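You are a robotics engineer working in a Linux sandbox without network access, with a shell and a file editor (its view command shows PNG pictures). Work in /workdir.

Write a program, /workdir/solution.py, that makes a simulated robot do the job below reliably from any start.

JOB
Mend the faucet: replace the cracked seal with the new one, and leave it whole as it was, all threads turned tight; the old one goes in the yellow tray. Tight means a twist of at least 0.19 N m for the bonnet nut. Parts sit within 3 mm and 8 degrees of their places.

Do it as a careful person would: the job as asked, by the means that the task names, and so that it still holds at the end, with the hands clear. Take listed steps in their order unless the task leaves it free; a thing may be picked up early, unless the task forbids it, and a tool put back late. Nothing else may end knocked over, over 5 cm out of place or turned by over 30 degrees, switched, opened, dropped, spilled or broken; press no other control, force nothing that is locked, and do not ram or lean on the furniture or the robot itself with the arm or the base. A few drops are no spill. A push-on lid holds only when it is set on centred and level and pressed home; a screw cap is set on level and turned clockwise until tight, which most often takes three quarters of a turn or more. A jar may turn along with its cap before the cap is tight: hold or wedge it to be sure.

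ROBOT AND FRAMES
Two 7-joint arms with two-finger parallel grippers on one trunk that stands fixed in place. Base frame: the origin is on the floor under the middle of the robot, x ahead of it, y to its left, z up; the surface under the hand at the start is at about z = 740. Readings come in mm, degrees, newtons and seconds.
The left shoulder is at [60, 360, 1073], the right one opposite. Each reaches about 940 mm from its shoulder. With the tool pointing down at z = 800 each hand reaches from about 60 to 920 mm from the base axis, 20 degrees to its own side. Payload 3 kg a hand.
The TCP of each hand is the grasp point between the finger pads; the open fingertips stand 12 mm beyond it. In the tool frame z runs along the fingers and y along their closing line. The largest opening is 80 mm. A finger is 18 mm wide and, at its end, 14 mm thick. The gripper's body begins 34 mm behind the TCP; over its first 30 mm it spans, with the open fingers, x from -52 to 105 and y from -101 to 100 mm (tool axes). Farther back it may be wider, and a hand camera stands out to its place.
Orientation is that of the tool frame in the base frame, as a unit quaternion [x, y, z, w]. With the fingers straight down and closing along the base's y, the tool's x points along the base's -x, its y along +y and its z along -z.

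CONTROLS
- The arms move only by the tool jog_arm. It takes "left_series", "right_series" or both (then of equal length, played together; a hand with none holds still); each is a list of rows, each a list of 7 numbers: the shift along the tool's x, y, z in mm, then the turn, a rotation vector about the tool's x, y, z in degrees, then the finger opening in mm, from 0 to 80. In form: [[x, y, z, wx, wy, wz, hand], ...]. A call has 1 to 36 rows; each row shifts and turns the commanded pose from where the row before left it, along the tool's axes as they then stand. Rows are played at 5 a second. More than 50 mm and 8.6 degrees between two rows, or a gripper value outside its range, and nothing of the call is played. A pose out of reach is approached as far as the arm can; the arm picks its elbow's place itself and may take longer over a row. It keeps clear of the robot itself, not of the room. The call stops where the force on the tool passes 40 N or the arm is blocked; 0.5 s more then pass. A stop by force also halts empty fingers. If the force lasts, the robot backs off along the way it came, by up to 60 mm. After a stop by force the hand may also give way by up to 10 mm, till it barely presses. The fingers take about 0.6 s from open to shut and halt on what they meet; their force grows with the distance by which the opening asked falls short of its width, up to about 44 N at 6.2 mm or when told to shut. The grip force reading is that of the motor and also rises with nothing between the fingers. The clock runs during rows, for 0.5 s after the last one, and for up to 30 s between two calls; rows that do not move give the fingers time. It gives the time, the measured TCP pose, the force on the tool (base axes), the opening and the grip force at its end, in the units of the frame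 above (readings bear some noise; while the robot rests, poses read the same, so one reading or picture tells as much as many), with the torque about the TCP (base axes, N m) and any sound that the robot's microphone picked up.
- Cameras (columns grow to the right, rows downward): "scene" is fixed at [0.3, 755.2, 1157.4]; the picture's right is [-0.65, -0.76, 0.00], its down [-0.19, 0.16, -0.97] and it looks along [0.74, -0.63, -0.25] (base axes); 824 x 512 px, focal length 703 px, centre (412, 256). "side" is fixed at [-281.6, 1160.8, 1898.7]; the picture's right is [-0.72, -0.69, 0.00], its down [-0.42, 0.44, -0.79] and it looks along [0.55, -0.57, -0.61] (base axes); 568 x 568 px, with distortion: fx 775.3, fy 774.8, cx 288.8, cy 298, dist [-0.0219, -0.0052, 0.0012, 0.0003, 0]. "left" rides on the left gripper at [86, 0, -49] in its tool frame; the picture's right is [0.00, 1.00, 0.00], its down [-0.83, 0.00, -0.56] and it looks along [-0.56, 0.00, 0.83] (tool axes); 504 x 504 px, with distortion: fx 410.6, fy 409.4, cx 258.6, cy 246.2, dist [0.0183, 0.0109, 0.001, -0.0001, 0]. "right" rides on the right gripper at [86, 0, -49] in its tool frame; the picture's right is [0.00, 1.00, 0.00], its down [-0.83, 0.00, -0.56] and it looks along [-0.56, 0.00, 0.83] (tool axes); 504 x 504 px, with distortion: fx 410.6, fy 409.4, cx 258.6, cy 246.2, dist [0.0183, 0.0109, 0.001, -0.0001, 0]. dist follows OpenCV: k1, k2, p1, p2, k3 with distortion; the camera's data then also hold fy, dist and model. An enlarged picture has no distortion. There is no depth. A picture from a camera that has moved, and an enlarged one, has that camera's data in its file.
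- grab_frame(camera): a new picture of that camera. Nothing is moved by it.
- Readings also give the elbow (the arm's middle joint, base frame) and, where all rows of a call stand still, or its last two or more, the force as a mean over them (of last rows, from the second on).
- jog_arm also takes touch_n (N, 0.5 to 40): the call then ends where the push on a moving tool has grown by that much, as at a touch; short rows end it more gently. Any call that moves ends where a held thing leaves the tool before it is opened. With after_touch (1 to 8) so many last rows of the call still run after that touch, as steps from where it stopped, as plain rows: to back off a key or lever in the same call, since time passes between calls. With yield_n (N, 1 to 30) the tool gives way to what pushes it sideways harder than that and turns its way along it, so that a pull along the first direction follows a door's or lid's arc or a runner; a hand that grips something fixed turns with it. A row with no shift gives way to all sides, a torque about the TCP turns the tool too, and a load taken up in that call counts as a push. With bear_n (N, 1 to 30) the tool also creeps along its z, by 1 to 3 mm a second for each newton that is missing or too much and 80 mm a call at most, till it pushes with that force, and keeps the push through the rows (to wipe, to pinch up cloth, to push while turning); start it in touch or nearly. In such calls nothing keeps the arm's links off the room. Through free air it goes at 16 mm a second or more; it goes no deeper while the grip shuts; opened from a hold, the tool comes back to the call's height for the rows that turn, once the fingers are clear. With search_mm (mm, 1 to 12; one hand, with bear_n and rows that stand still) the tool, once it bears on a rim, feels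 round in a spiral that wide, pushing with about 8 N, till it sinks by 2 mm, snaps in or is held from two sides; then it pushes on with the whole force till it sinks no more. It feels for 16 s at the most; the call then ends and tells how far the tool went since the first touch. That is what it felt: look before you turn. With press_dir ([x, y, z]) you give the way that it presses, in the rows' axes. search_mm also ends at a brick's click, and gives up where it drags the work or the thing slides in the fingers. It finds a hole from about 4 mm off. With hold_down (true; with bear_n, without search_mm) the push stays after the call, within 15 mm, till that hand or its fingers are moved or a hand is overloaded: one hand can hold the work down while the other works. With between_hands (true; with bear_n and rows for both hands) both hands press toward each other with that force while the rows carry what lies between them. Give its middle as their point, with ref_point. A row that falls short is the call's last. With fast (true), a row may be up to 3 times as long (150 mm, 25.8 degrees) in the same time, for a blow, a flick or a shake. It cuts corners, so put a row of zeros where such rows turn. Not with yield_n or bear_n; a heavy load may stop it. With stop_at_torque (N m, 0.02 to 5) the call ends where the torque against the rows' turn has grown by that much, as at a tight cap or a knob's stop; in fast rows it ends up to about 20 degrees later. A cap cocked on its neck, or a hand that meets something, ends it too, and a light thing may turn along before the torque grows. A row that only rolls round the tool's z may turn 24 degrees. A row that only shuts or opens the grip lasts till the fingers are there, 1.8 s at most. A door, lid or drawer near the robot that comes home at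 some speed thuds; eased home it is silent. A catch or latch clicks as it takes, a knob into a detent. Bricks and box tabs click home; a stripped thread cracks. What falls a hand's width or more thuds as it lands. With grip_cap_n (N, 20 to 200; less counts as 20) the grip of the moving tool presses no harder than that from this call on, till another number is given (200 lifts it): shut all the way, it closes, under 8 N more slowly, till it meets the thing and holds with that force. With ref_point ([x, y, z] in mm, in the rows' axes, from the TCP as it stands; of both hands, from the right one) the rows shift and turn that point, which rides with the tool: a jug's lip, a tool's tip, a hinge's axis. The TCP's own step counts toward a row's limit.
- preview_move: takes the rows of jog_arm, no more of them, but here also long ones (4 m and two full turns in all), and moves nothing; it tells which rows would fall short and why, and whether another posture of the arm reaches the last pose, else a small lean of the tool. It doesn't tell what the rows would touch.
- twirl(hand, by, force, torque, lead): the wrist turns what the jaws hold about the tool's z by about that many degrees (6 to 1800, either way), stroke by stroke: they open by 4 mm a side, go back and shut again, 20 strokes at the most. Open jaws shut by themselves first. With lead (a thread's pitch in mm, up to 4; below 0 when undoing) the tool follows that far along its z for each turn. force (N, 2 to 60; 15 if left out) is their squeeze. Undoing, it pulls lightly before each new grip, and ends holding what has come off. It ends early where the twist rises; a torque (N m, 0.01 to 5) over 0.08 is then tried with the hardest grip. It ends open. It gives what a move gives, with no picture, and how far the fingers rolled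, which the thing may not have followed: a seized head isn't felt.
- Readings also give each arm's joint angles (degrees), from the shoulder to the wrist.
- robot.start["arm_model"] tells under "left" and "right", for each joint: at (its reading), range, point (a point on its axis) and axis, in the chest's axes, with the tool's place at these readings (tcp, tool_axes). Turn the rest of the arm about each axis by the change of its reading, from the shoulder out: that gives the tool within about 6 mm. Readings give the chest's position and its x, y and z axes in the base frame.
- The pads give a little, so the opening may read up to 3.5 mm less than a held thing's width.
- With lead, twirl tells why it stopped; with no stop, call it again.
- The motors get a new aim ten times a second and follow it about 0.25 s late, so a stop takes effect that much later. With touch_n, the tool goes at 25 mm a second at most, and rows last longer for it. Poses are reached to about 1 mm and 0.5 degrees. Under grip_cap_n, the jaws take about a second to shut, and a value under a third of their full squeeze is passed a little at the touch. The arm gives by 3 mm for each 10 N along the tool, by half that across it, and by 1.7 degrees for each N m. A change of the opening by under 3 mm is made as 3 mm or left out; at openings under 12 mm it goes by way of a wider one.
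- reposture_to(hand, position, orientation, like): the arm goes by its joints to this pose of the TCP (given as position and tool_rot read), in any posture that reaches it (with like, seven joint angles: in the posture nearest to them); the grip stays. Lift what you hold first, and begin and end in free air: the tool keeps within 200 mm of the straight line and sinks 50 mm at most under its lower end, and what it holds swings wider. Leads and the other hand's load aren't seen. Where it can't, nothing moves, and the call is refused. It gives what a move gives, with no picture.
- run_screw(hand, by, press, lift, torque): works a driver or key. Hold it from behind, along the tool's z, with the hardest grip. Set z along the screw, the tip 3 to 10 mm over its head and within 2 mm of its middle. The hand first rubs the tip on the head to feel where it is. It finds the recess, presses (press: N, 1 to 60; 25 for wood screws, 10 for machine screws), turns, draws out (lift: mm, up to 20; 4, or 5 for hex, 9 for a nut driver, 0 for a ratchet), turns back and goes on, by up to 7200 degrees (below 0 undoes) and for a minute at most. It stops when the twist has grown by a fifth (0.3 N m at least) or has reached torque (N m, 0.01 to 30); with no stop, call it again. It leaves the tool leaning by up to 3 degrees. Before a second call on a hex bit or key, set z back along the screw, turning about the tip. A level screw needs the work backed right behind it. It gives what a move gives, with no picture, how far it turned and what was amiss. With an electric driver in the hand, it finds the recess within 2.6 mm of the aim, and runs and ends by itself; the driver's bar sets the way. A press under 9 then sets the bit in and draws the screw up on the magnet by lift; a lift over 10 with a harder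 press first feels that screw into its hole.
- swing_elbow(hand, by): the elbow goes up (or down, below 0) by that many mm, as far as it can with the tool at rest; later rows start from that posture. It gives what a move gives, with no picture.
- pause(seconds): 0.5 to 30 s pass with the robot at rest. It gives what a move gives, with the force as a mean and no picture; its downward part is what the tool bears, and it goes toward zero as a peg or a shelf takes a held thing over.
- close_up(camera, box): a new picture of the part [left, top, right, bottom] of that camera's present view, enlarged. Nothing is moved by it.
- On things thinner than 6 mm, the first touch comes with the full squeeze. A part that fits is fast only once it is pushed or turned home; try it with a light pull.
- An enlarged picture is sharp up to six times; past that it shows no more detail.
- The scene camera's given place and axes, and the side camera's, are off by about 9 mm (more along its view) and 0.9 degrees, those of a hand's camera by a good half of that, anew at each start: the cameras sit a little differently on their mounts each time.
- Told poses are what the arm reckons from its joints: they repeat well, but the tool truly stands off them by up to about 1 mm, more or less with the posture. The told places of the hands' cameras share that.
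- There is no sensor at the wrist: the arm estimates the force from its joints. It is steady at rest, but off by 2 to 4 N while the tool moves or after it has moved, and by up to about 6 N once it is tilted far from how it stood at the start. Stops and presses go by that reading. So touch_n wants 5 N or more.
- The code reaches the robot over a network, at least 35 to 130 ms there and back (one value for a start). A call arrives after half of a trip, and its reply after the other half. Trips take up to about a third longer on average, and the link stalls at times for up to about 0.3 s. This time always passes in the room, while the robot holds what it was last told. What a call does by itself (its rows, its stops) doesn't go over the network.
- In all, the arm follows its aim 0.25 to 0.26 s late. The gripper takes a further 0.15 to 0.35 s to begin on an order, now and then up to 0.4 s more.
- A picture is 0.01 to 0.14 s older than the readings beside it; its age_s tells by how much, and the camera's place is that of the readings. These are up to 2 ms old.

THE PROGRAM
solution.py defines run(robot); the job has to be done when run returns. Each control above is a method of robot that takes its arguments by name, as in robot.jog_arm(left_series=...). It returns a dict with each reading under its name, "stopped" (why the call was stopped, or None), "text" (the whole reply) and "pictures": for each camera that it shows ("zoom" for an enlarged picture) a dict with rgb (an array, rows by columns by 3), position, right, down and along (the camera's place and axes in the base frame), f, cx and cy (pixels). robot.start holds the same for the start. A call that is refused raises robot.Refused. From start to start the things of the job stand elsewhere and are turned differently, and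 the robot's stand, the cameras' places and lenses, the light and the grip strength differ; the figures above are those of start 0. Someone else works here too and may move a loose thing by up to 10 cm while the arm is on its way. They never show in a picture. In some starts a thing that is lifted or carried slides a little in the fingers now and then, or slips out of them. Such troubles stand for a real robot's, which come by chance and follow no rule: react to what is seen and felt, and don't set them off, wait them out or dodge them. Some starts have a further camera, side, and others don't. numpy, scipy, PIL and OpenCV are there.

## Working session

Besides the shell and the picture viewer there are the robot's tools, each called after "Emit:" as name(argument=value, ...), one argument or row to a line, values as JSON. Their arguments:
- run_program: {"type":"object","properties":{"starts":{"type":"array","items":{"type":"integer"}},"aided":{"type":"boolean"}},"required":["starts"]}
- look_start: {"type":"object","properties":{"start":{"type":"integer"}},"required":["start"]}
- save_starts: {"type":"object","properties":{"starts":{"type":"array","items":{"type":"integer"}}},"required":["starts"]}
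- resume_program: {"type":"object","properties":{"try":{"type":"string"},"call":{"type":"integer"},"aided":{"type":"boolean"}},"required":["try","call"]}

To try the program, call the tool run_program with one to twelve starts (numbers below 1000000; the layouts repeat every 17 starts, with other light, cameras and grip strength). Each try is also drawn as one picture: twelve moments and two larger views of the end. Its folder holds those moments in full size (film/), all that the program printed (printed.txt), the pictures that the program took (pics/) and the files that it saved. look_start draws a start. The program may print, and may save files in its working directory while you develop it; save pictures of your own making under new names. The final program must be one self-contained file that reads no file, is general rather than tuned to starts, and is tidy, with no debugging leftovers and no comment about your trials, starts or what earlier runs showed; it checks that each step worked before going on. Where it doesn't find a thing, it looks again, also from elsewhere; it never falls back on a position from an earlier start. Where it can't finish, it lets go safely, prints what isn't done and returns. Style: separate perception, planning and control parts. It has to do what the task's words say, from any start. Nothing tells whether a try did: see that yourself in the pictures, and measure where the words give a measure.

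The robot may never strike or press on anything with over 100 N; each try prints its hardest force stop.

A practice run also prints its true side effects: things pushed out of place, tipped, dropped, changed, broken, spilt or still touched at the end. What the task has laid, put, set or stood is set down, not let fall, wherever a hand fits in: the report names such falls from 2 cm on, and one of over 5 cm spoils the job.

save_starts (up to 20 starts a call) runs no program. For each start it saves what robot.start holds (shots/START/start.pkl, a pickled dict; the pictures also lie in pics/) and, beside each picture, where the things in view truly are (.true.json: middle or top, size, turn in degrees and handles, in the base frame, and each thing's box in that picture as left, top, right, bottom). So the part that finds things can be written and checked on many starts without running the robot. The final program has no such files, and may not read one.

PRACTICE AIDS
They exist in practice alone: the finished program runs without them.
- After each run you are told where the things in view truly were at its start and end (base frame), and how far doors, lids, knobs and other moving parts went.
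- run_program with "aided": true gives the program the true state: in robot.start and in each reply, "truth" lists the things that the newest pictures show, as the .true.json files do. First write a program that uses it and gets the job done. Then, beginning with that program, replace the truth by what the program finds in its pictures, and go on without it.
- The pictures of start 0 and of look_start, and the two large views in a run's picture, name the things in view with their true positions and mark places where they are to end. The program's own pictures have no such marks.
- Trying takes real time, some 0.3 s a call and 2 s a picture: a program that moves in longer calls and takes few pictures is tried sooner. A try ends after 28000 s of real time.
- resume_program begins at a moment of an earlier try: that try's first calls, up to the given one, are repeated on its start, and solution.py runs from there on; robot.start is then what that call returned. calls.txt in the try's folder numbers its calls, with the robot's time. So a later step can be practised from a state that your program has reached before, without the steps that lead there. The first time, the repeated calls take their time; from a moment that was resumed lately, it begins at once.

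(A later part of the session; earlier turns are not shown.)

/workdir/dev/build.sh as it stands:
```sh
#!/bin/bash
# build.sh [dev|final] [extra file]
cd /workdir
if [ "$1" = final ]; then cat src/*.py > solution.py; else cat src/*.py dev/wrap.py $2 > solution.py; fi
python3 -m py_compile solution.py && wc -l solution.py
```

View /workdir/runs/078_start143/film.png

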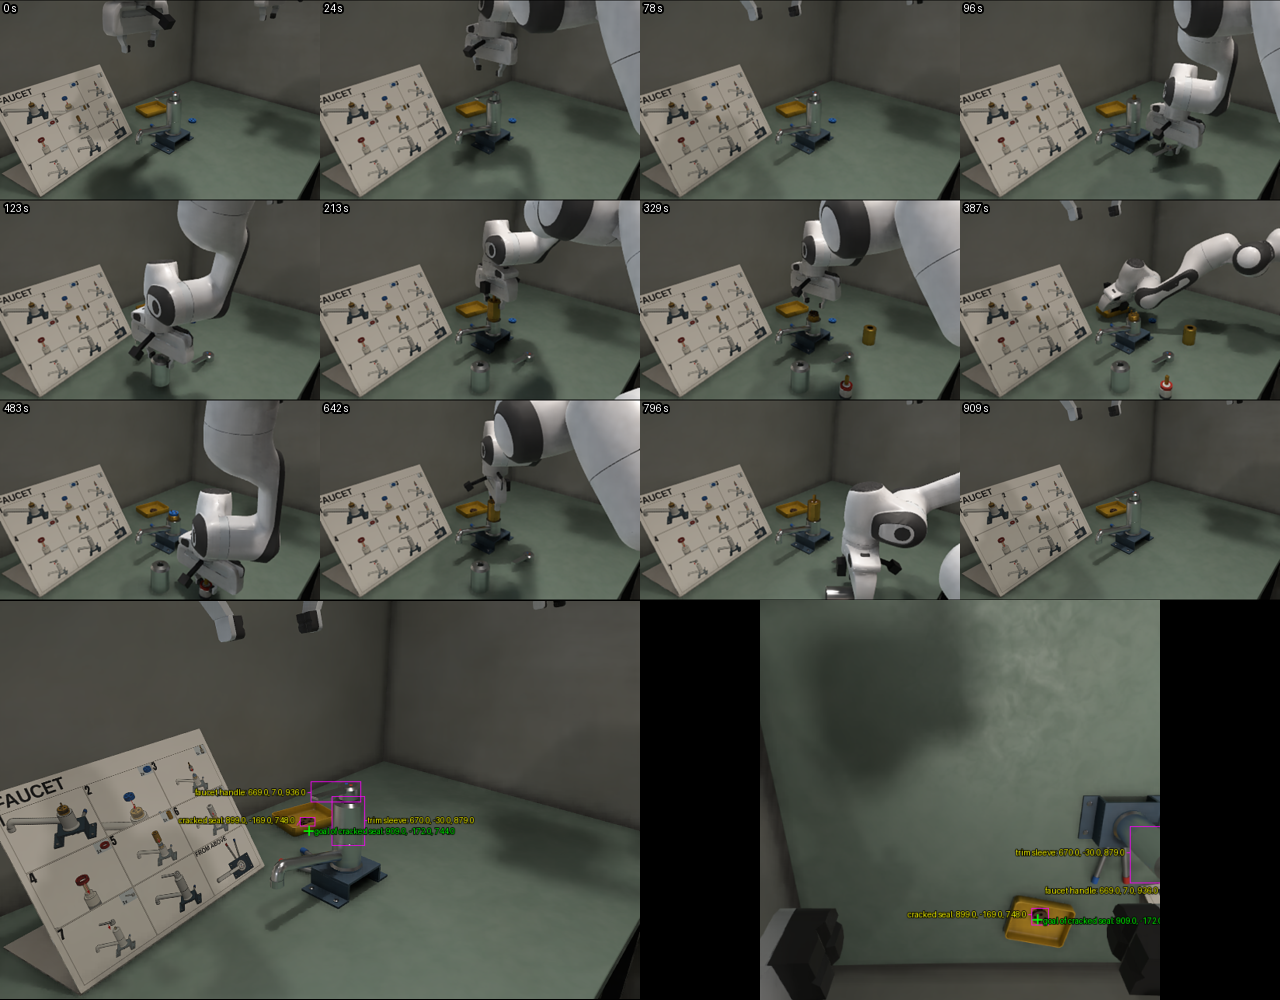

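```bash
cd /workdir; cat src/15_shapes.py src/30_perception.py; cat src/*.py | awk 'length>120'; python3 -m pyflakes solution.py 2>&1 | head -3
```

```text
class Solid:
    """The convex hull of some corners, in one colour."""

    def __init__(self, corners, colour):
        self.corners, self.colour = np.array(corners, float), colour
        self.low, self.high = self.corners.min(0), self.corners.max(0)
        hull = ConvexHull(self.corners)
        self.planes = np.unique(hull.equations.round(5), axis=0)
        marks = []
        for face, neighbours in enumerate(hull.neighbors):
            for k, other in enumerate(neighbours):
                normals = hull.equations[[face, other], :3]
                if other > face and normals[0] @ normals[1] < 0.9999:
                    a, b = self.corners[np.delete(hull.simplices[face], k)]
                    length = np.linalg.norm(b - a)
                    count = int(min(length / 3 + 1, 30)) * (length > 0.3)
                    marks += [(a + (b - a) * (i + 0.5) / count, unit(b - a), *normals) for i in range(count)]
        self.marks = np.array(marks)

    def holds(self, points, margin):
        """Whether any of the points lies in it, or within the margin of it."""
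        near = points[((points > self.low - margin) & (points < self.high + margin)).all(1)]
        return len(near) > 0 and (near @ self.planes[:, :3].T + self.planes[:, 3]).max(1).min() < margin

    def hit(self, eye, rays):
        """For each ray from the eye: how far it runs to this solid, and the normal there."""
        slope = rays @ self.planes[:, :3].T
        run = -(self.planes[:, :3] @ eye + self.planes[:, 3]) / np.where(slope == 0, 1e-12, slope)
        entries = np.where(slope < 0, run, -np.inf)
        entry, leaving = entries.max(1), np.where(slope < 0, np.inf, run).min(1)
        return np.where((entry < leaving) & (entry > 0), entry, np.inf), self.planes[entries.argmax(1), :3]


def rod(a, b, width, colour, end_width=None, sides=32):
    """A round or many-sided bar from a to b; plain numbers are heights on the z axis."""
    a, b = (UP * end if np.isscalar(end) else np.array(end, float) for end in (a, b))
    angles = (np.arange(sides) + 0.5) * 2 * np.pi / sides
    rim = np.c_[np.cos(angles), np.sin(angles), 0 * angles] @ turn(swing(UP, unit(b - a))).T / 2
    return Solid([*(a + rim * width), *(b + rim * (end_width or width))], colour)


def block(xs, ys, zs, colour):
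    return Solid([(x, y, z) for x in xs for y in ys for z in zs], colour)


def spot(x, y, z, width, colour=None, sides=24):
    """A mark or the mouth of a hole on a level face."""
    return rod((x, y, z - 0.05), (x, y, z + 0.05), width, colour, sides=sides)


class Shape:
    """Solids that move as one. berth is the room to leave round them; where their own edges are too
    soft to be seen, those of a hull stand in."""

    def __init__(self, *solids, berth=0.0, hull=None):
        self.solids, self.berth = solids, berth
        self.corners = np.vstack([solid.corners for solid in solids])
        self.marks = np.vstack([solid.marks for solid in ([hull] if hull else solids)])
        self.low, self.high = self.corners.min(0), self.corners.max(0)
        self.middle = (self.low + self.high) / 2
        self.radius = np.linalg.norm(self.corners - self.middle, axis=1).max()

    def placed(self, pose):
        return [Solid(pose.carry(solid.corners), solid.colour) for solid in self.solids]

    def lowest(self, pose):
        return pose.carry(self.corners)[:, 2].min()

    def resting(self, pose, level=TABLE):
        """The pose, raised or lowered till the shape just touches that level."""
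        return pose.raised(level - self.lowest(pose))

    def pierced(self, other, pose, margin):
        """Whether an edge of the other shape, at this pose in our frame, comes within the margin."""
        corners = pose.carry(other.corners)
        if (corners.min(0) > self.high + margin).any() or (corners.max(0) < self.low - margin).any():
            return False
        points = np.vstack([corners, pose.carry(other.marks[::2, 0])])
        points = points[((points > self.low - margin) & (points < self.high + margin)).all(1)]
        return len(points) > 0 and any(solid.holds(points, margin) for solid in self.solids)

    def meets(self, pose, other, other_pose, margin):
        margin += self.berth + other.berth
        apart = np.linalg.norm(pose.carry(self.middle) - other_pose.carry(other.middle))
        if apart > self.radius + other.radius + margin:
            return False
        between = pose.inverse() @ other_pose
        return self.pierced(other, between, margin) or other.pierced(self, between.inverse(), margin)

    def hit(self, pose, eye, rays):
        """For each ray from the eye: how far it runs to the shape, the solid it meets, the normal."""
        runs, normals = zip(*(solid.hit(pose.local(eye), rays @ pose.R) for solid in self.solids))
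        first, every = np.argmin(runs, axis=0), np.arange(len(rays))
        return np.array(runs)[first, every], first, np.array(normals)[first, every] @ pose.R.T

    def edges(self, pose, eye):
        """Points on the outline and the creases that face the eye, and their directions."""
        points, directions, left, right = self.marks.transpose(1, 0, 2)
        sight = unit(pose.local(eye) - points)
        facing = np.array([(left * sight).sum(1), (right * sight).sum(1)])
        crease = (left * right).sum(1) < 0.93
        chosen = np.where(crease, facing.max(0) > 0.1, facing.prod(0) < 0)
        return points[chosen], directions[chosen]


# ---------------------------------------------------------------- perception

# Each colour's range of greenness and of warmth, as log ratios counted from the table's own.
COLOURS = {
    "table": ((-0.045, 0.2), (-0.2, 0.25)),
    "grey": ((-0.25, -0.05), (-0.17, 0.33)),
    "navy": ((-0.25, 0.0), (-0.7, -0.13)),
    "blue": ((-0.3, 0.4), (-4.0, -0.55)),
    "red": ((-3.0, -0.35), (0.4, 4.0)),
    "brown": ((-0.25, 0.03), (0.3, 1.1)),
    "brass": ((0.06, 2.0), (0.5, 4.0)),
}
SHADES = {**{name: name for name in COLOURS}, "chrome": "grey"}
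NUMBERS = {name: list(COLOURS).index(shade) for name, shade in SHADES.items()}


class Camera:
    """A hand's camera: how it sits off its told place, and the tint in which it shows the table."""

    def __init__(self):
        self.mount, self.cast = Pose(), None

    def balance(self, tints):
        """Takes the cast out of a picture's tints; the first picture has to show mostly table."""
        if self.cast is None:
            pixels = tints.reshape(-1, 2)
            self.cast = np.median(pixels[pixels[:, 0] > np.percentile(pixels[:, 0], 30)], axis=0)
        return tints - self.cast


class View:
    """One picture freed of distortion, its camera's pose, and the fingers that stand in it."""

    def __init__(self, picture, camera, fingers=()):
        self.focus = np.array([picture["f"], picture.get("fy", picture["f"])])
        self.centre = np.array([picture["cx"], picture["cy"]])
        axes = np.transpose([picture["right"], picture["down"], picture["along"]])
        self.told = Pose(picture["position"], Rotation.from_matrix(axes).as_matrix())
        self.camera, self.fingers = self.told @ camera.mount, list(fingers)
        lens = np.eye(3)
        lens[[0, 1], [0, 1]], lens[:2, 2] = self.focus, self.centre
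        rgb = cv2.undistort(np.float32(picture["rgb"]), lens, np.array(picture.get("dist", [0.0] * 5)))
        self.size = np.array(rgb.shape[1::-1])
        self.image = cv2.GaussianBlur(np.log(rgb + 30), (0, 0), 0.8)
        red, green, blue = cv2.split(np.log(cv2.GaussianBlur(rgb, (0, 0), 1.5) + 4))
        self.tints = camera.balance(np.dstack([green - (red + blue) / 2, red - blue]))
        hidden = [self.cover(pose.carry(solid.corners)) for shape, pose in self.fingers for solid in shape.solids]
        self.colours = {name: self.likeness(*ranges) * ~np.any(hidden, axis=0) for name, ranges in COLOURS.items()}

    def likeness(self, greenness, warmth):
        """For each pixel, from 1 (well within these ranges) to -1."""
        low, high = np.transpose([greenness, warmth])
        within = np.minimum(self.tints - low, high - self.tints) / (0.02, 0.08)
        return np.float32(within.min(2).clip(-1, 1))

    def project(self, points):
        """The pixels of points, and how many pixels a millimetre spans there."""
        local = self.camera.local(points)
        depth = np.maximum(local[..., 2], 1e-3)
        return local[..., :2] / depth[..., None] * self.focus + self.centre, self.focus[0] / depth

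    def holds(self, pixels):
        return ((pixels > 5) & (pixels < self.size - 6)).all(-1)

    def cover(self, corners):
        """The pixels that a convex solid with these corners covers, and a few more round them."""
        ahead = self.camera.local(corners)[:, 2] - 15
        front, back = corners[ahead > 0], corners[ahead <= 0]
        share = ahead[ahead > 0, None] / (ahead[ahead > 0, None] - ahead[ahead <= 0])
        cuts = front[:, None] + share[..., None] * (back - front[:, None])
        mask = np.zeros(self.size[::-1], np.uint8)
        if len(front):
            hull = cv2.convexHull(np.int32(self.project(np.vstack([front, *cuts]))[0]))
            cv2.polylines(cv2.fillConvexPoly(mask, hull, 1), [hull], True, 1, 9)
        return mask > 0

    def nearest(self, things, rays):
        """How far each ray runs till it meets a finger or one of the placed shapes."""
        runs = [shape.hit(pose, self.camera.p, rays)[0] for shape, pose in [*self.fingers, *things]]
        return np.min([np.full(len(rays), np.inf), *runs], axis=0)


def sample(image, pixels):
    pixels = np.float32(pixels)
    return cv2.remap(image, pixels[..., 0], pixels[..., 1], cv2.INTER_LINEAR, borderMode=cv2.BORDER_REPLICATE)


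class Outline:
    """A shape's visible edges in a view, each point paired with the sharp edge nearest to it."""

    def __init__(self, view, shape, pose, others, reach):
        points, directions = shape.edges(pose, view.camera.p)
        sight = pose.carry(points) - view.camera.p
        pixels, scale = view.project(pose.carry(points))
        seen = view.holds(pixels)
        seen[seen] = (view.nearest([(shape, pose), *others], unit(sight[seen]))
                      > np.linalg.norm(sight[seen], axis=1) - 0.5)
        self.view, self.points = view, points[seen]
        pixels, scale = pixels[seen], scale[seen]
        along = unit(view.project(pose.carry(self.points + directions[seen]))[0] - pixels)
        self.normals = along[:, ::-1] * (1, -1)
        self.targets, self.weights = pixels, np.zeros(len(pixels))
        if len(pixels):
            spread = np.maximum(reach * scale, 1.5)
            offsets, self.weights = self.search(pixels, along, spread)
            self.targets = pixels + self.normals * offsets[:, None]
        self.grain = np.maximum(0.15 * scale, 0.5)

    def search(self, pixels, along, spread):
        """Looks across the edges; a shadow's soft border is told from a thing's by its width."""
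        half = int(min(2.5 * spread.max(), 50)) + 6
        steps = np.arange(-half, half + 1)
        across = pixels[:, None] + self.normals[:, None] * steps[:, None]
        profiles = np.mean([sample(self.view.image, across + along[:, None] * k) for k in (-2, 0, 2)], axis=0)
        slopes = np.gradient(profiles, axis=1)
        soft = cv2.GaussianBlur(slopes, (17, 1), 4.0)
        tint = slopes - slopes.mean(2, keepdims=True)
        strength = np.linalg.norm(slopes - soft + 1.5 * tint, axis=2) * ((slopes * (slopes - soft)).sum(2) > 0)
        before, here, after = strength[:, :-2], strength[:, 1:-1], strength[:, 2:]
        merit = (here / (here + 0.04) * np.exp(-(steps[1:-1] / spread[:, None]) ** 2 / 2)
                 * (here >= before) * (here > after) * self.view.holds(across[:, 1:-1]))
        best = np.arange(len(pixels)), merit.argmax(1)
        before, here, after = before[best], here[best], after[best]
        finer = (after - before) / (2 * np.maximum(2 * here - before - after, 1e-6))
        return steps[1:-1][best[1]] + finer.clip(-1, 1), (merit[best] > 0) * here ** 2 / (here ** 2 + 0.025 ** 2)

    def misses(self, pose):
        pixels = self.view.project(pose.carry(self.points))[0]
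        return ((pixels - self.targets) * self.normals).sum(1) / self.grain


def fit_outline(views, shape, pose, slack, others=(), reaches=(3.0, 2.0, 1.2, 0.8, 0.5), axes=np.eye(3)):
    """Draws a pose onto the edges in the views; slack is how far it may shift and turn along the axes.
    Returns the pose and the share of its edges that the pictures bear out."""
    def posed(by):
        shift, twist = (by * slack).reshape(2, 3) @ axes.T
        return pose.turned(twist, pose.carry(shape.middle)).moved(shift)

    def misses(by):
        place = posed(by)
        return np.concatenate([outline.misses(place) for outline in outlines])

    change, ones = np.zeros(6), np.eye(6)
    for reach in reaches:
        outlines = [Outline(view, shape, posed(change), others, reach) for view in views]
        trust = np.concatenate([outline.weights for outline in outlines])
        for _ in range(3):
            miss = misses(change)
            slopes = np.transpose([(misses(change + step) - miss) / 1e-3 for step in ones * 1e-3])
            weighted = slopes.T * 0.1 * trust / (1 + (miss / (3 * reach)) ** 2) ** 2
            change = change - np.linalg.solve(weighted @ slopes + ones, weighted @ miss + change)
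    return posed(change), trust @ np.exp(-(misses(change) / 2.5) ** 2) / max(len(trust), 30)


def best(fits):
    return max(fits, key=lambda fit: fit[1])


class Evidence:
    """A view's colours, less what the things already known account for."""

    def __init__(self, view, known):
        self.view, self.known = view, known
        maps = {name: image.copy() for name, image in view.colours.items()}
        for shape, pose in known:
            for solid in shape.solids:
                covered = view.cover(pose.carry(solid.corners))
                names = [SHADES[solid.colour]] if solid.colour else ["grey", "navy", "brown"]
                for name in names + ["navy"] * (solid.colour == "chrome"):
                    np.maximum(maps["table"], view.colours[name], out=maps["table"], where=covered)
                    np.minimum(maps[name], 0, out=maps[name], where=covered)
        self.maps = np.pad([maps[name] for name in COLOURS], ((0, 0), (1, 1), (1, 1)))

    def at(self, points, colours):
        """How well each point shows the colour of that number; 0 outside the picture."""
        pixels = (self.view.project(points)[0] + 1.5).clip(0, self.view.size + 1).astype(int)
        return self.maps[colours, pixels[..., 1], pixels[..., 0]]

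    def merit(self, shape, pose, shifts):
        """For each shift of the pose: does the shape show its colours, with the table's round it?"""
        eye, middle = self.view.camera.p, pose.carry(shape.middle)
        pixel, scale = self.view.project(middle)
        if scale > 20 or (np.abs(pixel - self.view.centre) > self.view.size / 2 + scale * shape.radius).any():
            return np.zeros(len(shifts))
        side = np.linspace(-1.25, 1.25, 36) * shape.radius
        sheet = np.stack([*np.meshgrid(side, side), np.zeros((36, 36))], -1).reshape(-1, 3)
        rays = unit(Pose(middle, turn(swing(UP, unit(eye - middle)))).carry(sheet) - eye)
        runs, solids, normals = shape.hit(pose, eye, rays)
        inside = np.isfinite(runs)
        around = (cv2.dilate(np.uint8(inside.reshape(36, 36)), np.ones((5, 5))).ravel() > 0) & ~inside
        runs[~inside] = np.linalg.norm(middle - eye)
        colours = np.array([solid.colour or "" for solid in shape.solids])[solids]
        mirrored = rays[:, 2] - 2 * (rays * normals).sum(1) * normals[:, 2]
        inside &= (colours != "") & ((colours != "chrome") | (mirrored > 0.15))
        weights = 0.7 * inside / max(inside.sum(), 1) + 0.3 * around / max(around.sum(), 1)
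        used = np.flatnonzero(weights)
        used = used[self.view.nearest(self.known, rays[used]) > runs[used] - 8]
        numbers = [NUMBERS[colours[i] if inside[i] else "table"] for i in used]
        points = eye + rays[used] * runs[used, None]
        return self.at(points + shifts[:, None], np.array(numbers, int)) @ weights[used]


def square(half, count):
    """A level grid of shifts."""
    side = np.linspace(-half, half, count)
    return np.array([(x, y, 0) for x in side for y in side])


def level_grid(bounds, z):
    xs, ys = (np.arange(low, high, 5.0) for low, high in zip(*bounds))
    return np.stack(np.meshgrid(xs, ys, z, indexing="ij"), -1)[:, :, 0]


def table_bounds(views):
    """The lowest and the highest x and y of the table top, as far as the views show it."""
    grid = level_grid([(0, -1200), (1500, 1200)], TABLE)
    shown = np.max([Evidence(view, []).at(grid, NUMBERS["table"]) for view in views], axis=0) > 0.5
    _, patches = cv2.connectedComponents(cv2.morphologyEx(np.uint8(shown), cv2.MORPH_OPEN, np.ones((9, 9))))
    top = grid[patches == np.bincount(patches.ravel())[1:].argmax() + 1, :2]
    return np.percentile(top, (0.3, 99.7), axis=0)


def likely_places(evidence, thing, bounds, count):
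    """The places within the bounds where the most of the thing's colour is unaccounted for."""
    grid, size = level_grid(bounds, TABLE + min(thing.shape.middle[2], 40)), min(thing.shape.radius, 150)
    shown = np.max([item.at(grid, NUMBERS[thing.colour]) for item in evidence], axis=0).clip(0)
    shown = cv2.GaussianBlur(shown, (0, 0), size / 15, borderType=cv2.BORDER_CONSTANT)
    places = []
    while len(places) < count and shown.max() > 0.05:
        places.append(grid.reshape(-1, 3)[shown.argmax()])
        shown[np.linalg.norm(grid - places[-1], axis=2) < 1.2 * size] = 0
    return places


def match_colours(evidence, shape, guesses, span, turn_span):
    """Slides and turns the guesses to where the colours agree best; gives (pose, merit), best first."""
    def slid(pose, shifts):
        merit = sum(item.merit(shape, pose, shifts) for item in evidence)
        return pose.moved(shifts[merit.argmax()]), merit.max()

    fits = sorted((slid(guess, square(span, 15)) for guess in guesses), key=lambda fit: -fit[1])[:5]
    for share in (0.5, 0.25, 0.12):
        fits = [best(slid(pose.turned(UP * angle, pose.carry(shape.middle)), square(span * share / 2, 7))
                     for angle in {-share * turn_span, 0.0, share * turn_span}) for pose, _ in fits]
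    return sorted(fits, key=lambda fit: -fit[1])[:3]


def fit_thing(views, thing, guesses, slack, known):
    """The best fit of a thing from any of the guesses, turned about its axis as its marks show."""
    reaches = np.array([4.0, 2.5, 1.5, 0.9, 0.5]) * max(thing.shape.radius / 80, 1)
    pose, support = best(fit_outline(views, thing.shape, guess, slack, known, reaches) for guess in guesses)
    spins = [fit_outline(views, thing.shape, spun, slack, known, reaches[2:]) for spun in thing.spun(pose)]
    return best([(pose, support + 0.005), *spins])


def colour_merit(evidence, thing, pose):
    return max(item.merit(thing.shape, pose, np.zeros((1, 3)))[0] for item in evidence)


def fit_resting(evidence, thing, guesses):
    """Fits a thing that rests near one of the guesses, and scores it by its edges and its colours.
    Several views may also show that a part lies propped on something."""
    views, known = [item.view for item in evidence], evidence[0].known
    slack = (5, 5, 0.5, 0.3, 0.3, 10) if abs(guesses[0].R[2, 2]) > 0.999 else (5, 5, 1.5, 5, 5, 10)
    pose, support = fit_thing(views, thing, guesses, slack, known)
    if len(views) > 1 and isinstance(thing, Part):
        propped, more = fit_outline(views, thing.shape, pose, (5, 5, 4, 12, 12, 12), known, (6, 4, 2, 1, 0.5))
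        if more > support + 0.12 and thing.shape.lowest(propped) > TABLE - 2:
            pose, support = propped, more
    return pose, support * colour_merit(evidence, thing, pose)


def identify(views, thing, known, bounds, level=TABLE):
    """Where within the bounds the thing most likely rests, and its score there."""
    evidence = [Evidence(view, known) for view in views]
    places, matches = likely_places(evidence, thing, bounds, 3), []
    for rest in thing.rests:
        guesses = [pose for place in places for pose in thing.postures(rest, place, level)]
        matches += match_colours(evidence, thing.shape, guesses, min(0.8 * thing.shape.radius, 120), 20)
    least = 0.6 * max([merit for _, merit in matches], default=0)
    return best([(None, 0.0), *(fit_resting(evidence, thing, thing.both_ways(pose))
                                for pose, merit in matches if merit > least)])


def track(view, thing, known):
    """The pose and score of a thing that should rest about where it was seen or put."""
    evidence = [Evidence(view, known)]
    nearby, _ = match_colours(evidence, thing.shape, [thing.pose], 14, 8)[0]
    return fit_resting(evidence, thing, [thing.pose, nearby])


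def fit_stacked(views, part, guesses, known, slack=(0.5, 0.5, 3, 2, 2, 6)):
    """The pose and score of a part on the faucet; its score is nil where the colours speak against it."""
    pose, support = fit_thing(views, part, guesses, slack, known)
    return pose, support * (colour_merit([Evidence(view, known) for view in views], part, pose) > -0.05)


def fit_held(view, part, pose, known):
    """The pose and score of a part that should be in the fingers, but may have slid down in them. One picture
    tells little of its distance: only a hard part's clear shift toward the camera or away is believed."""
    def fit(play):
        return best(fit_outline([view], part.shape, pose.raised(height), (3, play, 3, 3, 3, 5), known, axes=axes)
                    for height in (0, -4, -9))

    axes = turn(UP * view.camera.heading)
    slid = fit(0.1)
    free = slid if part.squeeze else fit(3)
    return free if abs((free[0].p - pose.p) @ axes[:, 1]) > 2.5 and free[1] > slid[1] + 0.1 else slid


def calibrate(views, shape, pose, slack):
    """From one camera's views of an upright shape from several sides: the camera's true mount, the
    shape's pose (slack is how far it may shift), and how well the pictures bear them out."""
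    def posed(by):
        mount = Pose(by[:3] * (4, 4, 6), turn(by[3:6] * 0.45))
        return mount, pose.turned(UP * by[6] * slack / 3).moved((*by[7:] * slack, 0))

    def misses(by):
        mount, place = posed(by)
        return np.concatenate([by, *(weight * ((told @ mount).carry(points) - place.carry(anchors)).ravel()
                                     for told, points, weight in sightings)])

    anchors = np.array([(-40, -40, 20), (40, -40, 170), (40, 40, 20), (-40, 40, 170)])
    change = np.zeros(9)
    for _ in range(2):
        mount, place = posed(change)
        sightings = []
        for view in views:
            view.camera = view.told @ mount
            guesses = place, match_colours([Evidence(view, [])], shape, [place], 20, 0)[0][0]
            own, support = best(fit_outline([view], shape, guess, (8, 8, 8, 0.3, 0.3, 1), (), (7, 5, 3, 2, 1.2, 0.7))
                                for guess in guesses)
            weight = 1400 * support ** 3 / np.linalg.norm(own.p - view.camera.p)
            sightings.append((view.told, view.camera.local(own.carry(anchors)), weight))
        change = least_squares(misses, change, loss="soft_l1").x
    mount, place = posed(change)
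    for view in views:
        view.camera = view.told @ mount
    return mount, place, fit_outline(views, shape, place, np.zeros(6), (), [0.7])[1]
python3.13: No module named pyflakes
```

```bash
cd /workdir; dev/build.sh final; cp solution.py dev/final_v2.py; tail -5 solution.py
```

```text
1789 solution.py
        print("The faucet is mended.")
    except (Trouble, robot.Refused) as trouble:
        print(f"Stopped: {trouble}. Not done: {', '.join(step[0] for step in steps)}.")
    finally:
        job.stand_clear()
```

Emit:
run_program(
  starts=[200,201,202,203,204,205,206,207,208,209,210,211],
)

```text
start 200: the program ran to its end; ended at 733 s after 267 calls; force stops 0; side effects: none; picture: runs/079_start200/film.png
truly, at the start (base frame, mm): new seal middle [725.0, -50.0, 744.0], turned -106.0 degrees; faucet handle middle [670.0, 107.0, 936.0], turned -90.0 degrees; trim sleeve middle [670.0, 70.0, 879.0], turned -90.0 degrees; scrap top [885.0, -57.0, 744.0], turned -74.0 degrees; faucet leaflet middle [769.0, 422.0, 873.0], turned -77.0 degrees
truly, at the end (base frame, mm): new seal middle [670.0, 70.0, 860.0], turned -90.0 degrees; faucet handle middle [670.0, 106.0, 936.0], turned -90.0 degrees; trim sleeve middle [670.0, 70.0, 879.0], turned -89.0 degrees; cracked seal middle [891.0, -55.0, 748.0], turned -159.0 degrees; scrap top [884.0, -57.0, 744.0], turned -74.0 degrees
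The faucet is mended.

start 201: the program ran to its end; ended at 663 s after 231 calls; force stops 0; side effects: none; picture: runs/079_start201/film.png
truly, at the start (base frame, mm): new seal middle [570.0, -54.0, 744.0], turned 43.0 degrees; faucet handle middle [670.0, 157.0, 936.0], turned -90.0 degrees; trim sleeve middle [670.0, 120.0, 879.0], turned -90.0 degrees; scrap top [773.0, -78.0, 744.0], turned 49.0 degrees
truly, at the end (base frame, mm): new seal middle [670.0, 120.0, 860.0], turned -90.0 degrees; faucet handle middle [670.0, 157.0, 936.0], turned -90.0 degrees; trim sleeve middle [670.0, 120.0, 879.0], turned -91.0 degrees; cracked seal middle [762.0, -70.0, 748.0], turned 169.0 degrees; scrap top [772.0, -78.0, 744.0], turned 49.0 degrees
Trying again: the new seal is not where it should be
The faucet is mended.

start 202: the program ran to its end; ended at 701 s after 253 calls; force stops 0; side effects: none; picture: runs/079_start202/film.png
truly, at the start (base frame, mm): new seal middle [583.0, 227.0, 744.0], turned -148.0 degrees; faucet handle middle [670.0, 157.0, 936.0], turned -90.0 degrees; trim sleeve middle [670.0, 120.0, 879.0], turned -90.0 degrees; scrap top [849.0, -57.0, 744.0], turned -87.0 degrees
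truly, at the end (base frame, mm): new seal middle [670.0, 120.0, 860.0], turned 90.0 degrees; faucet handle middle [670.0, 156.0, 936.0], turned -90.0 degrees; trim sleeve middle [670.0, 120.0, 879.0], turned -89.0 degrees; cracked seal middle [835.0, -57.0, 748.0], turned 20.0 degrees; scrap top [847.0, -57.0, 744.0], turned -87.0 degrees
The faucet is mended.

start 203: the program ran to its end; ended at 697 s after 248 calls; force stops 0; side effects: none; picture: runs/079_start203/film.png
truly, at the start (base frame, mm): new seal middle [863.0, 54.0, 744.0], turned -126.0 degrees; faucet handle middle [670.0, 107.0, 936.0], turned -90.0 degrees; trim sleeve middle [670.0, 70.0, 879.0], turned -90.0 degrees; scrap top [714.0, -170.0, 744.0], turned -57.0 degrees; yellow tray middle [714.0, -170.0, 752.0], turned -57.0 degrees
truly, at the end (base frame, mm): new seal middle [670.0, 70.0, 860.0], turned -91.0 degrees; faucet handle middle [669.0, 106.0, 936.0], turned -89.0 degrees; trim sleeve middle [670.0, 70.0, 879.0], turned -89.0 degrees; cracked seal middle [700.0, -149.0, 748.0], turned 142.0 degrees; scrap top [713.0, -170.0, 744.0], turned -57.0 degrees
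The faucet is mended.

start 204: the program ran to its end; ended at 949 s after 390 calls; force stops 0; side effects: none; picture: runs/079_start204/film.png
truly, at the start (base frame, mm): new seal middle [674.0, -53.0, 744.0], turned -175.0 degrees; faucet handle middle [670.0, 107.0, 936.0], turned -90.0 degrees; trim sleeve middle [670.0, 70.0, 879.0], turned -90.0 degrees; scrap top [900.0, -78.0, 744.0], turned -87.0 degrees
truly, at the end (base frame, mm): new seal middle [670.0, 70.0, 860.0], turned -90.0 degrees; faucet handle middle [671.0, 106.0, 936.0], turned -92.0 degrees; trim sleeve middle [670.0, 70.0, 879.0], turned -90.0 degrees; cracked seal middle [887.0, -78.0, 748.0], turned -2.0 degrees; scrap top [894.0, -77.0, 744.0], turned -88.0 degrees
Trying again: the part slipped out of the fingers
Trying again: the new seal does not go in
Trying again: the part slipped out of the fingers
Trying again: the handle is not where it should be
The faucet is mended.

start 205: the program ran to its end; ended at 929 s after 287 calls; force stops 1, the hardest at 40 N; side effects: none; picture: runs/079_start205/film.png
truly, at the start (base frame, mm): new seal middle [757.0, 20.0, 745.0], turned 62.0 degrees; faucet handle middle [670.0, 57.0, 936.0], turned -90.0 degrees; trim sleeve middle [670.0, 20.0, 879.0], turned -90.0 degrees; scrap top [599.0, -276.0, 744.0], turned 130.0 degrees; yellow tray middle [599.0, -276.0, 752.0], turned 130.0 degrees; faucet leaflet middle [906.0, 277.0, 873.0], turned -95.0 degrees
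truly, at the end (base frame, mm): new seal middle [670.0, 20.0, 860.0], turned 91.0 degrees; faucet handle middle [670.0, 56.0, 936.0], turned -90.0 degrees; trim sleeve middle [670.0, 20.0, 879.0], turned -95.0 degrees; cracked seal middle [581.0, -255.0, 748.0], turned 152.0 degrees; scrap top [598.0, -276.0, 744.0], turned 130.0 degrees
The faucet is mended.

start 206: the program ran to its end; ended at 640 s after 224 calls; force stops 0; side effects: none; picture: runs/079_start206/film.png
truly, at the start (base frame, mm): new seal middle [646.0, -20.0, 744.0], turned 36.0 degrees; faucet handle middle [720.0, 157.0, 936.0], turned -90.0 degrees; trim sleeve middle [720.0, 120.0, 879.0], turned -90.0 degrees; scrap top [757.0, -102.0, 744.0], turned -171.0 degrees
truly, at the end (base frame, mm): new seal middle [720.0, 120.0, 860.0], turned 91.0 degrees; faucet handle middle [720.0, 156.0, 936.0], turned -91.0 degrees; trim sleeve middle [720.0, 120.0, 879.0], turned -91.0 degrees; cracked seal middle [732.0, -105.0, 748.0], turned -175.0 degrees; scrap top [757.0, -102.0, 744.0], turned -171.0 degrees
The faucet is mended.

start 207: the program ran to its end; ended at 684 s after 231 calls; force stops 0; side effects: none; picture: runs/079_start207/film.png
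truly, at the start (base frame, mm): new seal middle [623.0, -60.0, 744.0], turned -166.0 degrees; faucet handle middle [670.0, 107.0, 936.0], turned -90.0 degrees; trim sleeve middle [670.0, 70.0, 879.0], turned -90.0 degrees; scrap top [808.0, -88.0, 744.0], turned -152.0 degrees
truly, at the end (base frame, mm): new seal middle [670.0, 69.0, 860.0], turned -90.0 degrees; faucet handle middle [670.0, 106.0, 936.0], turned -89.0 degrees; trim sleeve middle [670.0, 70.0, 879.0], turned -90.0 degrees; cracked seal middle [790.0, -99.0, 748.0], turned -174.0 degrees; scrap top [807.0, -88.0, 744.0], turned -152.0 degrees
Trying again: the new seal is not where it should be
The faucet is mended.

start 208: the program ran to its end; ended at 694 s after 232 calls; force stops 0; side effects: none; picture: runs/079_start208/film.png
truly, at the start (base frame, mm): new seal middle [553.0, 72.0, 744.0], turned 117.0 degrees; faucet handle middle [670.0, 57.0, 936.0], turned -90.0 degrees; trim sleeve middle [670.0, 20.0, 879.0], turned -90.0 degrees; scrap top [704.0, -174.0, 744.0], turned -71.0 degrees; faucet leaflet middle [756.0, 363.0, 873.0], turned -92.0 degrees
truly, at the end (base frame, mm): new seal middle [670.0, 19.0, 860.0], turned 90.0 degrees; faucet handle middle [670.0, 56.0, 936.0], turned -90.0 degrees; trim sleeve middle [670.0, 20.0, 879.0], turned -89.0 degrees; cracked seal middle [697.0, -151.0, 748.0], turned -38.0 degrees; scrap top [703.0, -174.0, 744.0], turned -70.0 degrees
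Trying again: the part slipped out of the fingers
The faucet is mended.

start 209: the program ran to its end; ended at 714 s after 253 calls; force stops 0; side effects: none; picture: runs/079_start209/film.png
truly, at the start (base frame, mm): new seal middle [526.0, 83.0, 744.0], turned -178.0 degrees; faucet handle middle [670.0, 107.0, 936.0], turned -90.0 degrees; trim sleeve middle [670.0, 70.0, 879.0], turned -90.0 degrees; scrap top [811.0, -125.0, 744.0], turned 96.0 degrees; yellow tray middle [811.0, -125.0, 752.0], turned 96.0 degrees
truly, at the end (base frame, mm): new seal middle [670.0, 70.0, 860.0], turned 90.0 degrees; faucet handle middle [670.0, 106.0, 936.0], turned -90.0 degrees; trim sleeve middle [670.0, 70.0, 879.0], turned -91.0 degrees; cracked seal middle [808.0, -128.0, 748.0], turned -163.0 degrees; scrap top [811.0, -125.0, 744.0], turned 96.0 degrees
The faucet is mended.

start 210: the program ran to its end; ended at 850 s after 288 calls; force stops 0; side effects: none; picture: runs/079_start210/film.png
truly, at the start (base frame, mm): new seal middle [566.0, -104.0, 744.0], turned 167.0 degrees; faucet handle middle [720.0, 157.0, 936.0], turned -90.0 degrees; trim sleeve middle [720.0, 120.0, 879.0], turned -90.0 degrees; scrap top [845.0, -73.0, 744.0], turned -63.0 degrees
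truly, at the end (base frame, mm): new seal middle [720.0, 120.0, 860.0], turned 89.0 degrees; faucet handle middle [719.0, 157.0, 936.0], turned -89.0 degrees; trim sleeve middle [720.0, 120.0, 879.0], turned -90.0 degrees; cracked seal middle [834.0, -81.0, 748.0], turned -1.0 degrees; scrap top [844.0, -73.0, 744.0], turned -63.0 degrees
Trying again: the part slipped out of the fingers
The faucet is mended.

start 211: the program ran to its end; ended at 757 s after 299 calls; force stops 0; side effects: none; picture: runs/079_start211/film.png
truly, at the start (base frame, mm): new seal middle [711.0, -218.0, 744.0], turned 99.0 degrees; faucet handle middle [670.0, 7.0, 936.0], turned -90.0 degrees; trim sleeve middle [670.0, -30.0, 879.0], turned -90.0 degrees; scrap top [911.0, -172.0, 744.0], turned -102.0 degrees
truly, at the end (base frame, mm): new seal middle [670.0, -30.0, 860.0], turned 90.0 degrees; faucet handle middle [670.0, 7.0, 936.0], turned -89.0 degrees; trim sleeve middle [670.0, -30.0, 879.0], turned -90.0 degrees; cracked seal middle [899.0, -169.0, 748.0], turned -7.0 degrees; scrap top [908.0, -171.0, 744.0], turned -102.0 degrees
The faucet is mended.
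```

View /workdir/runs/079_start204/film.png

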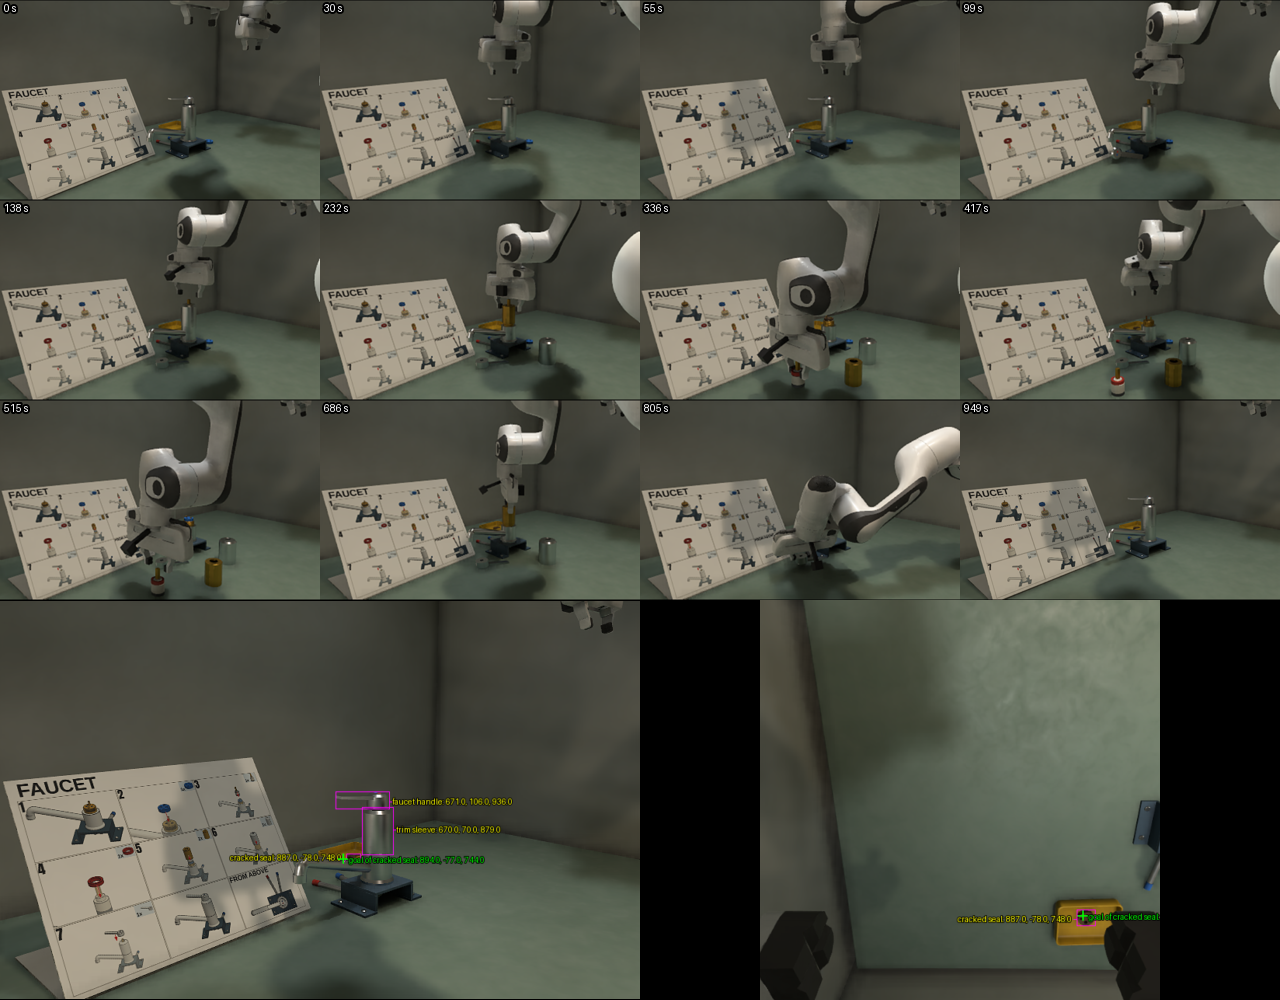

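View /workdir/runs/079_start205/film.png

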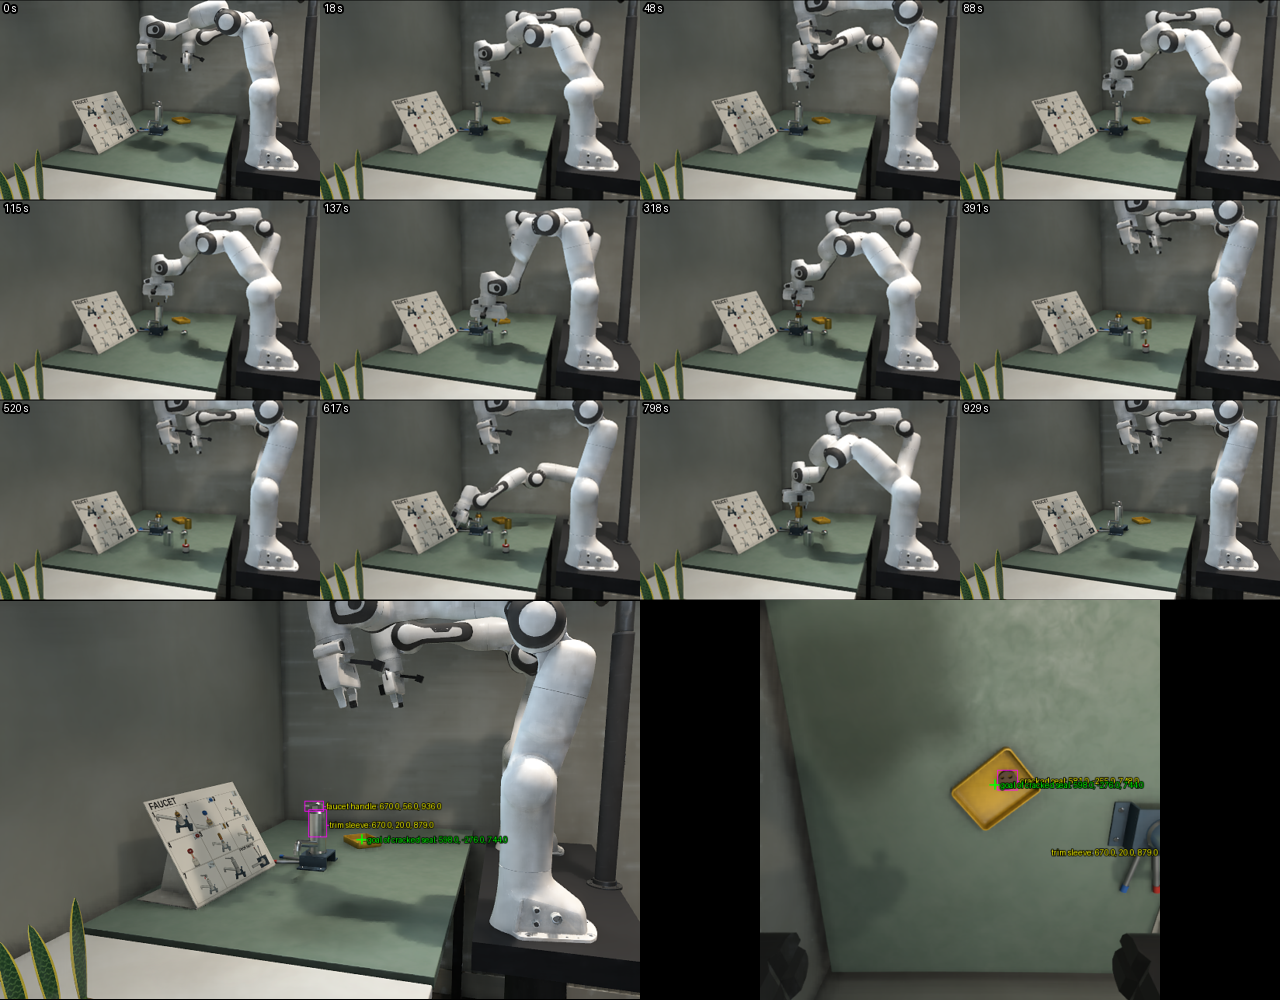

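```bash
cd /workdir; grep -n twirl runs/079_start205/calls.txt; cat runs/079_start205/printed.txt; cat dev/stress.py
```

```text
67:67 219.9 s twirl
69:69 285.8 s twirl
235:235 797.5 s twirl
237:237 847.8 s twirl
The faucet is mended.


# practice only: lets the load fall now and then, to exercise the recovery
import random
RNG=random.Random(); RATE=0.025; MAXDROPS=4; DROPS=[]
_play=Arm.play
def play(self,poses,**o):
    far=len(poses)>3 and (np.linalg.norm((poses[-1].p-self.aim.p)[:2])>20 or poses[-1].p[2]>self.aim.p[2]+10)
    if self.load and self.width>5 and far and len(DROPS)<MAXDROPS and RNG.random()<RATE*len(poses):
        k=RNG.randrange(1,min(len(poses),33)); goals=(poses+[poses[-1]]*3)[:k+3]
        o_=(goals[k+1]@self.load[1]).p-JOB.bench.faucet.pose.p
        if o_[2]<40 or np.linalg.norm(o_[:2])<8 and o_[2]<self.load[0].seat.p[2]+18 or DROPS.count(self.load[0].name)>1: return _play(self,poses,**o)
        steps=[a.inverse()@b for a,b in zip([self.aim,*goals],goals)]
        rows=[[*s.p.tolist(),*turn_vector(s.R).tolist(),float(self.gap if i<k else min(self.width+8,80))] for i,s in enumerate(steps)]
        DROPS.append(self.load[0].name); print('INJECT',self.load[0].name,v3((goals[k+1]@self.load[1]).p-JOB.bench.faucet.pose.p),'call',S.n+1)
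        self.read(self.robot.jog_arm(**{self.side+'_series':rows})); self.aim=self.pose
        _play(self,[self.aim]*3); self.gap=0; _play(self,[self.aim]*2); self.aim=self.pose
        return 'the held thing left the tool'
    return _play(self,poses,**o)
Arm.play=play
```

```bash
cd /workdir; cat > solution.py <<'E'
import numpy as np
from scipy.spatial.transform import Rotation
def run(robot):
    def g(rows,tag,**k):
        r=robot.jog_arm(left_series=rows,**k)
        R=Rotation.from_quat(r['left_tool_rot']).as_matrix()
        print(tag,'heading %.1f'%np.degrees(np.arctan2(R[1,0],R[0,0])),'z',r['left_position'][2],'gap',r['left_finger_gap'],'torque',r['left_torque'],r['stopped'])
    g([[0,0,0,0,0,0,0]]*3,'grip')
    for i in range(6): g([[0,0,0,0,0,0.5,0]]*2+[[0,0,0,0,0,0,0]],'tighten')
    for i in range(14): g([[0,0,0,0,0,-0.5,0]]*2+[[0,0,0,0,0,0,0]],'loosen')
    print(' '*2500)
E
```

```text
(no output)
```

Emit:
resume_program(
  try="079_start205",
  call=237,
)

```text
start 205: the program ran to its end; ended at 872 s after 21 calls; force stops 1, the hardest at 40 N; side effects: mx bonnet is still touched; picture: runs/080_start205/film.png
truly, at the start (base frame, mm): new seal middle [757.0, 20.0, 745.0], turned 62.0 degrees; faucet handle middle [670.0, 57.0, 936.0], turned -90.0 degrees; trim sleeve middle [670.0, 20.0, 879.0], turned -90.0 degrees; scrap top [599.0, -276.0, 744.0], turned 130.0 degrees; yellow tray middle [599.0, -276.0, 752.0], turned 130.0 degrees; faucet leaflet middle [906.0, 277.0, 873.0], turned -95.0 degrees
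truly, at the end (base frame, mm): new seal middle [670.0, 20.0, 860.0], turned 90.0 degrees; faucet cartridge middle [671.0, 20.0, 899.0], turned -91.0 degrees; faucet handle middle [499.0, 60.0, 757.0], turned -89.0 degrees; bonnet nut middle [670.0, 20.0, 877.0], turned 146.0 degrees; trim sleeve middle [539.0, 239.0, 780.0], turned -90.0 degrees; cracked seal middle [581.0, -255.0, 748.0], turned 152.0 degrees; scrap top [598.0, -276.0, 744.0], turned 130.0 degrees; yellow tray middle [598.0, -276.0, 752.0], turned 130.0 degrees; faucet leaflet middle [906.0, 277.0, 873.0], turned -95.0 degrees
```

```bash
cd /workdir; dev/build.sh final; cut -c1-200 runs/080*/printed.txt
```

```text
1789 solution.py
grip heading 53.3 z 904.5 gap 47.2 torque [-0.06, 0.07, 0.02] None
tighten heading 53.2 z 904.5 gap 47.2 torque [-0.04, 0.07, 0.55] None
tighten heading 52.2 z 904.5 gap 47.3 torque [0.02, 0.03, 0.76] None
tighten heading 50.9 z 904.5 gap 47.5 torque [-0.02, 0.07, 0.6] None
tighten heading 50.3 z 904.5 gap 47.5 torque [-0.03, 0.15, 0.69] None
tighten heading 48.9 z 904.5 gap 47.6 torque [-0.09, 0.09, 0.49] None
tighten heading 48.2 z 904.5 gap 47.7 torque [-0.08, 0.16, 0.52] None
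loosen heading 48.2 z 904.5 gap 47.7 torque [-0.1, 0.18, -0.05] None
loosen heading 48.5 z 904.5 gap 47.7 torque [-0.07, 0.14, -0.39] None
loosen heading 49.2 z 904.5 gap 47.7 torque [-0.08, 0.17, -0.4] None
loosen heading 50.3 z 904.5 gap 47.7 torque [-0.08, 0.16, -0.38] None
loosen heading 51.7 z 904.5 gap 47.7 torque [0.04, 0.19, -0.32] None
loosen heading 52.4 z 904.5 gap 47.7 torque [0.04, 0.17, -0.31] None
loosen heading 53.3 z 904.5 gap 47.7 torque [-0.04, 0.05, -0.29] None
loosen heading 54.4 z 904.5 gap 47.7 torque [0.0, 0.11, -0.36] None
loosen heading 55.5 z 904.5 gap 47.7 torque [0.07, 0.07, -0.34] None
loosen heading 56.3 z 904.5 gap 47.7 torque [0.08, 0.12, -0.33] None
loosen heading 57.5 z 904.5 gap 47.7 torque [0.03, 0.13, -0.35] None
loosen heading 58.4 z 904.5 gap 47.7 torque [0.01, 0.11, -0.35] None
loosen heading 59.3 z 904.6 gap 47.7 torque [0.02, 0.08, -0.3] None
loosen heading 60.3 z 904.6 gap 47.7 torque [-0.05, 0.06, -0.14] None
                                                                                                                                                                                                        
```

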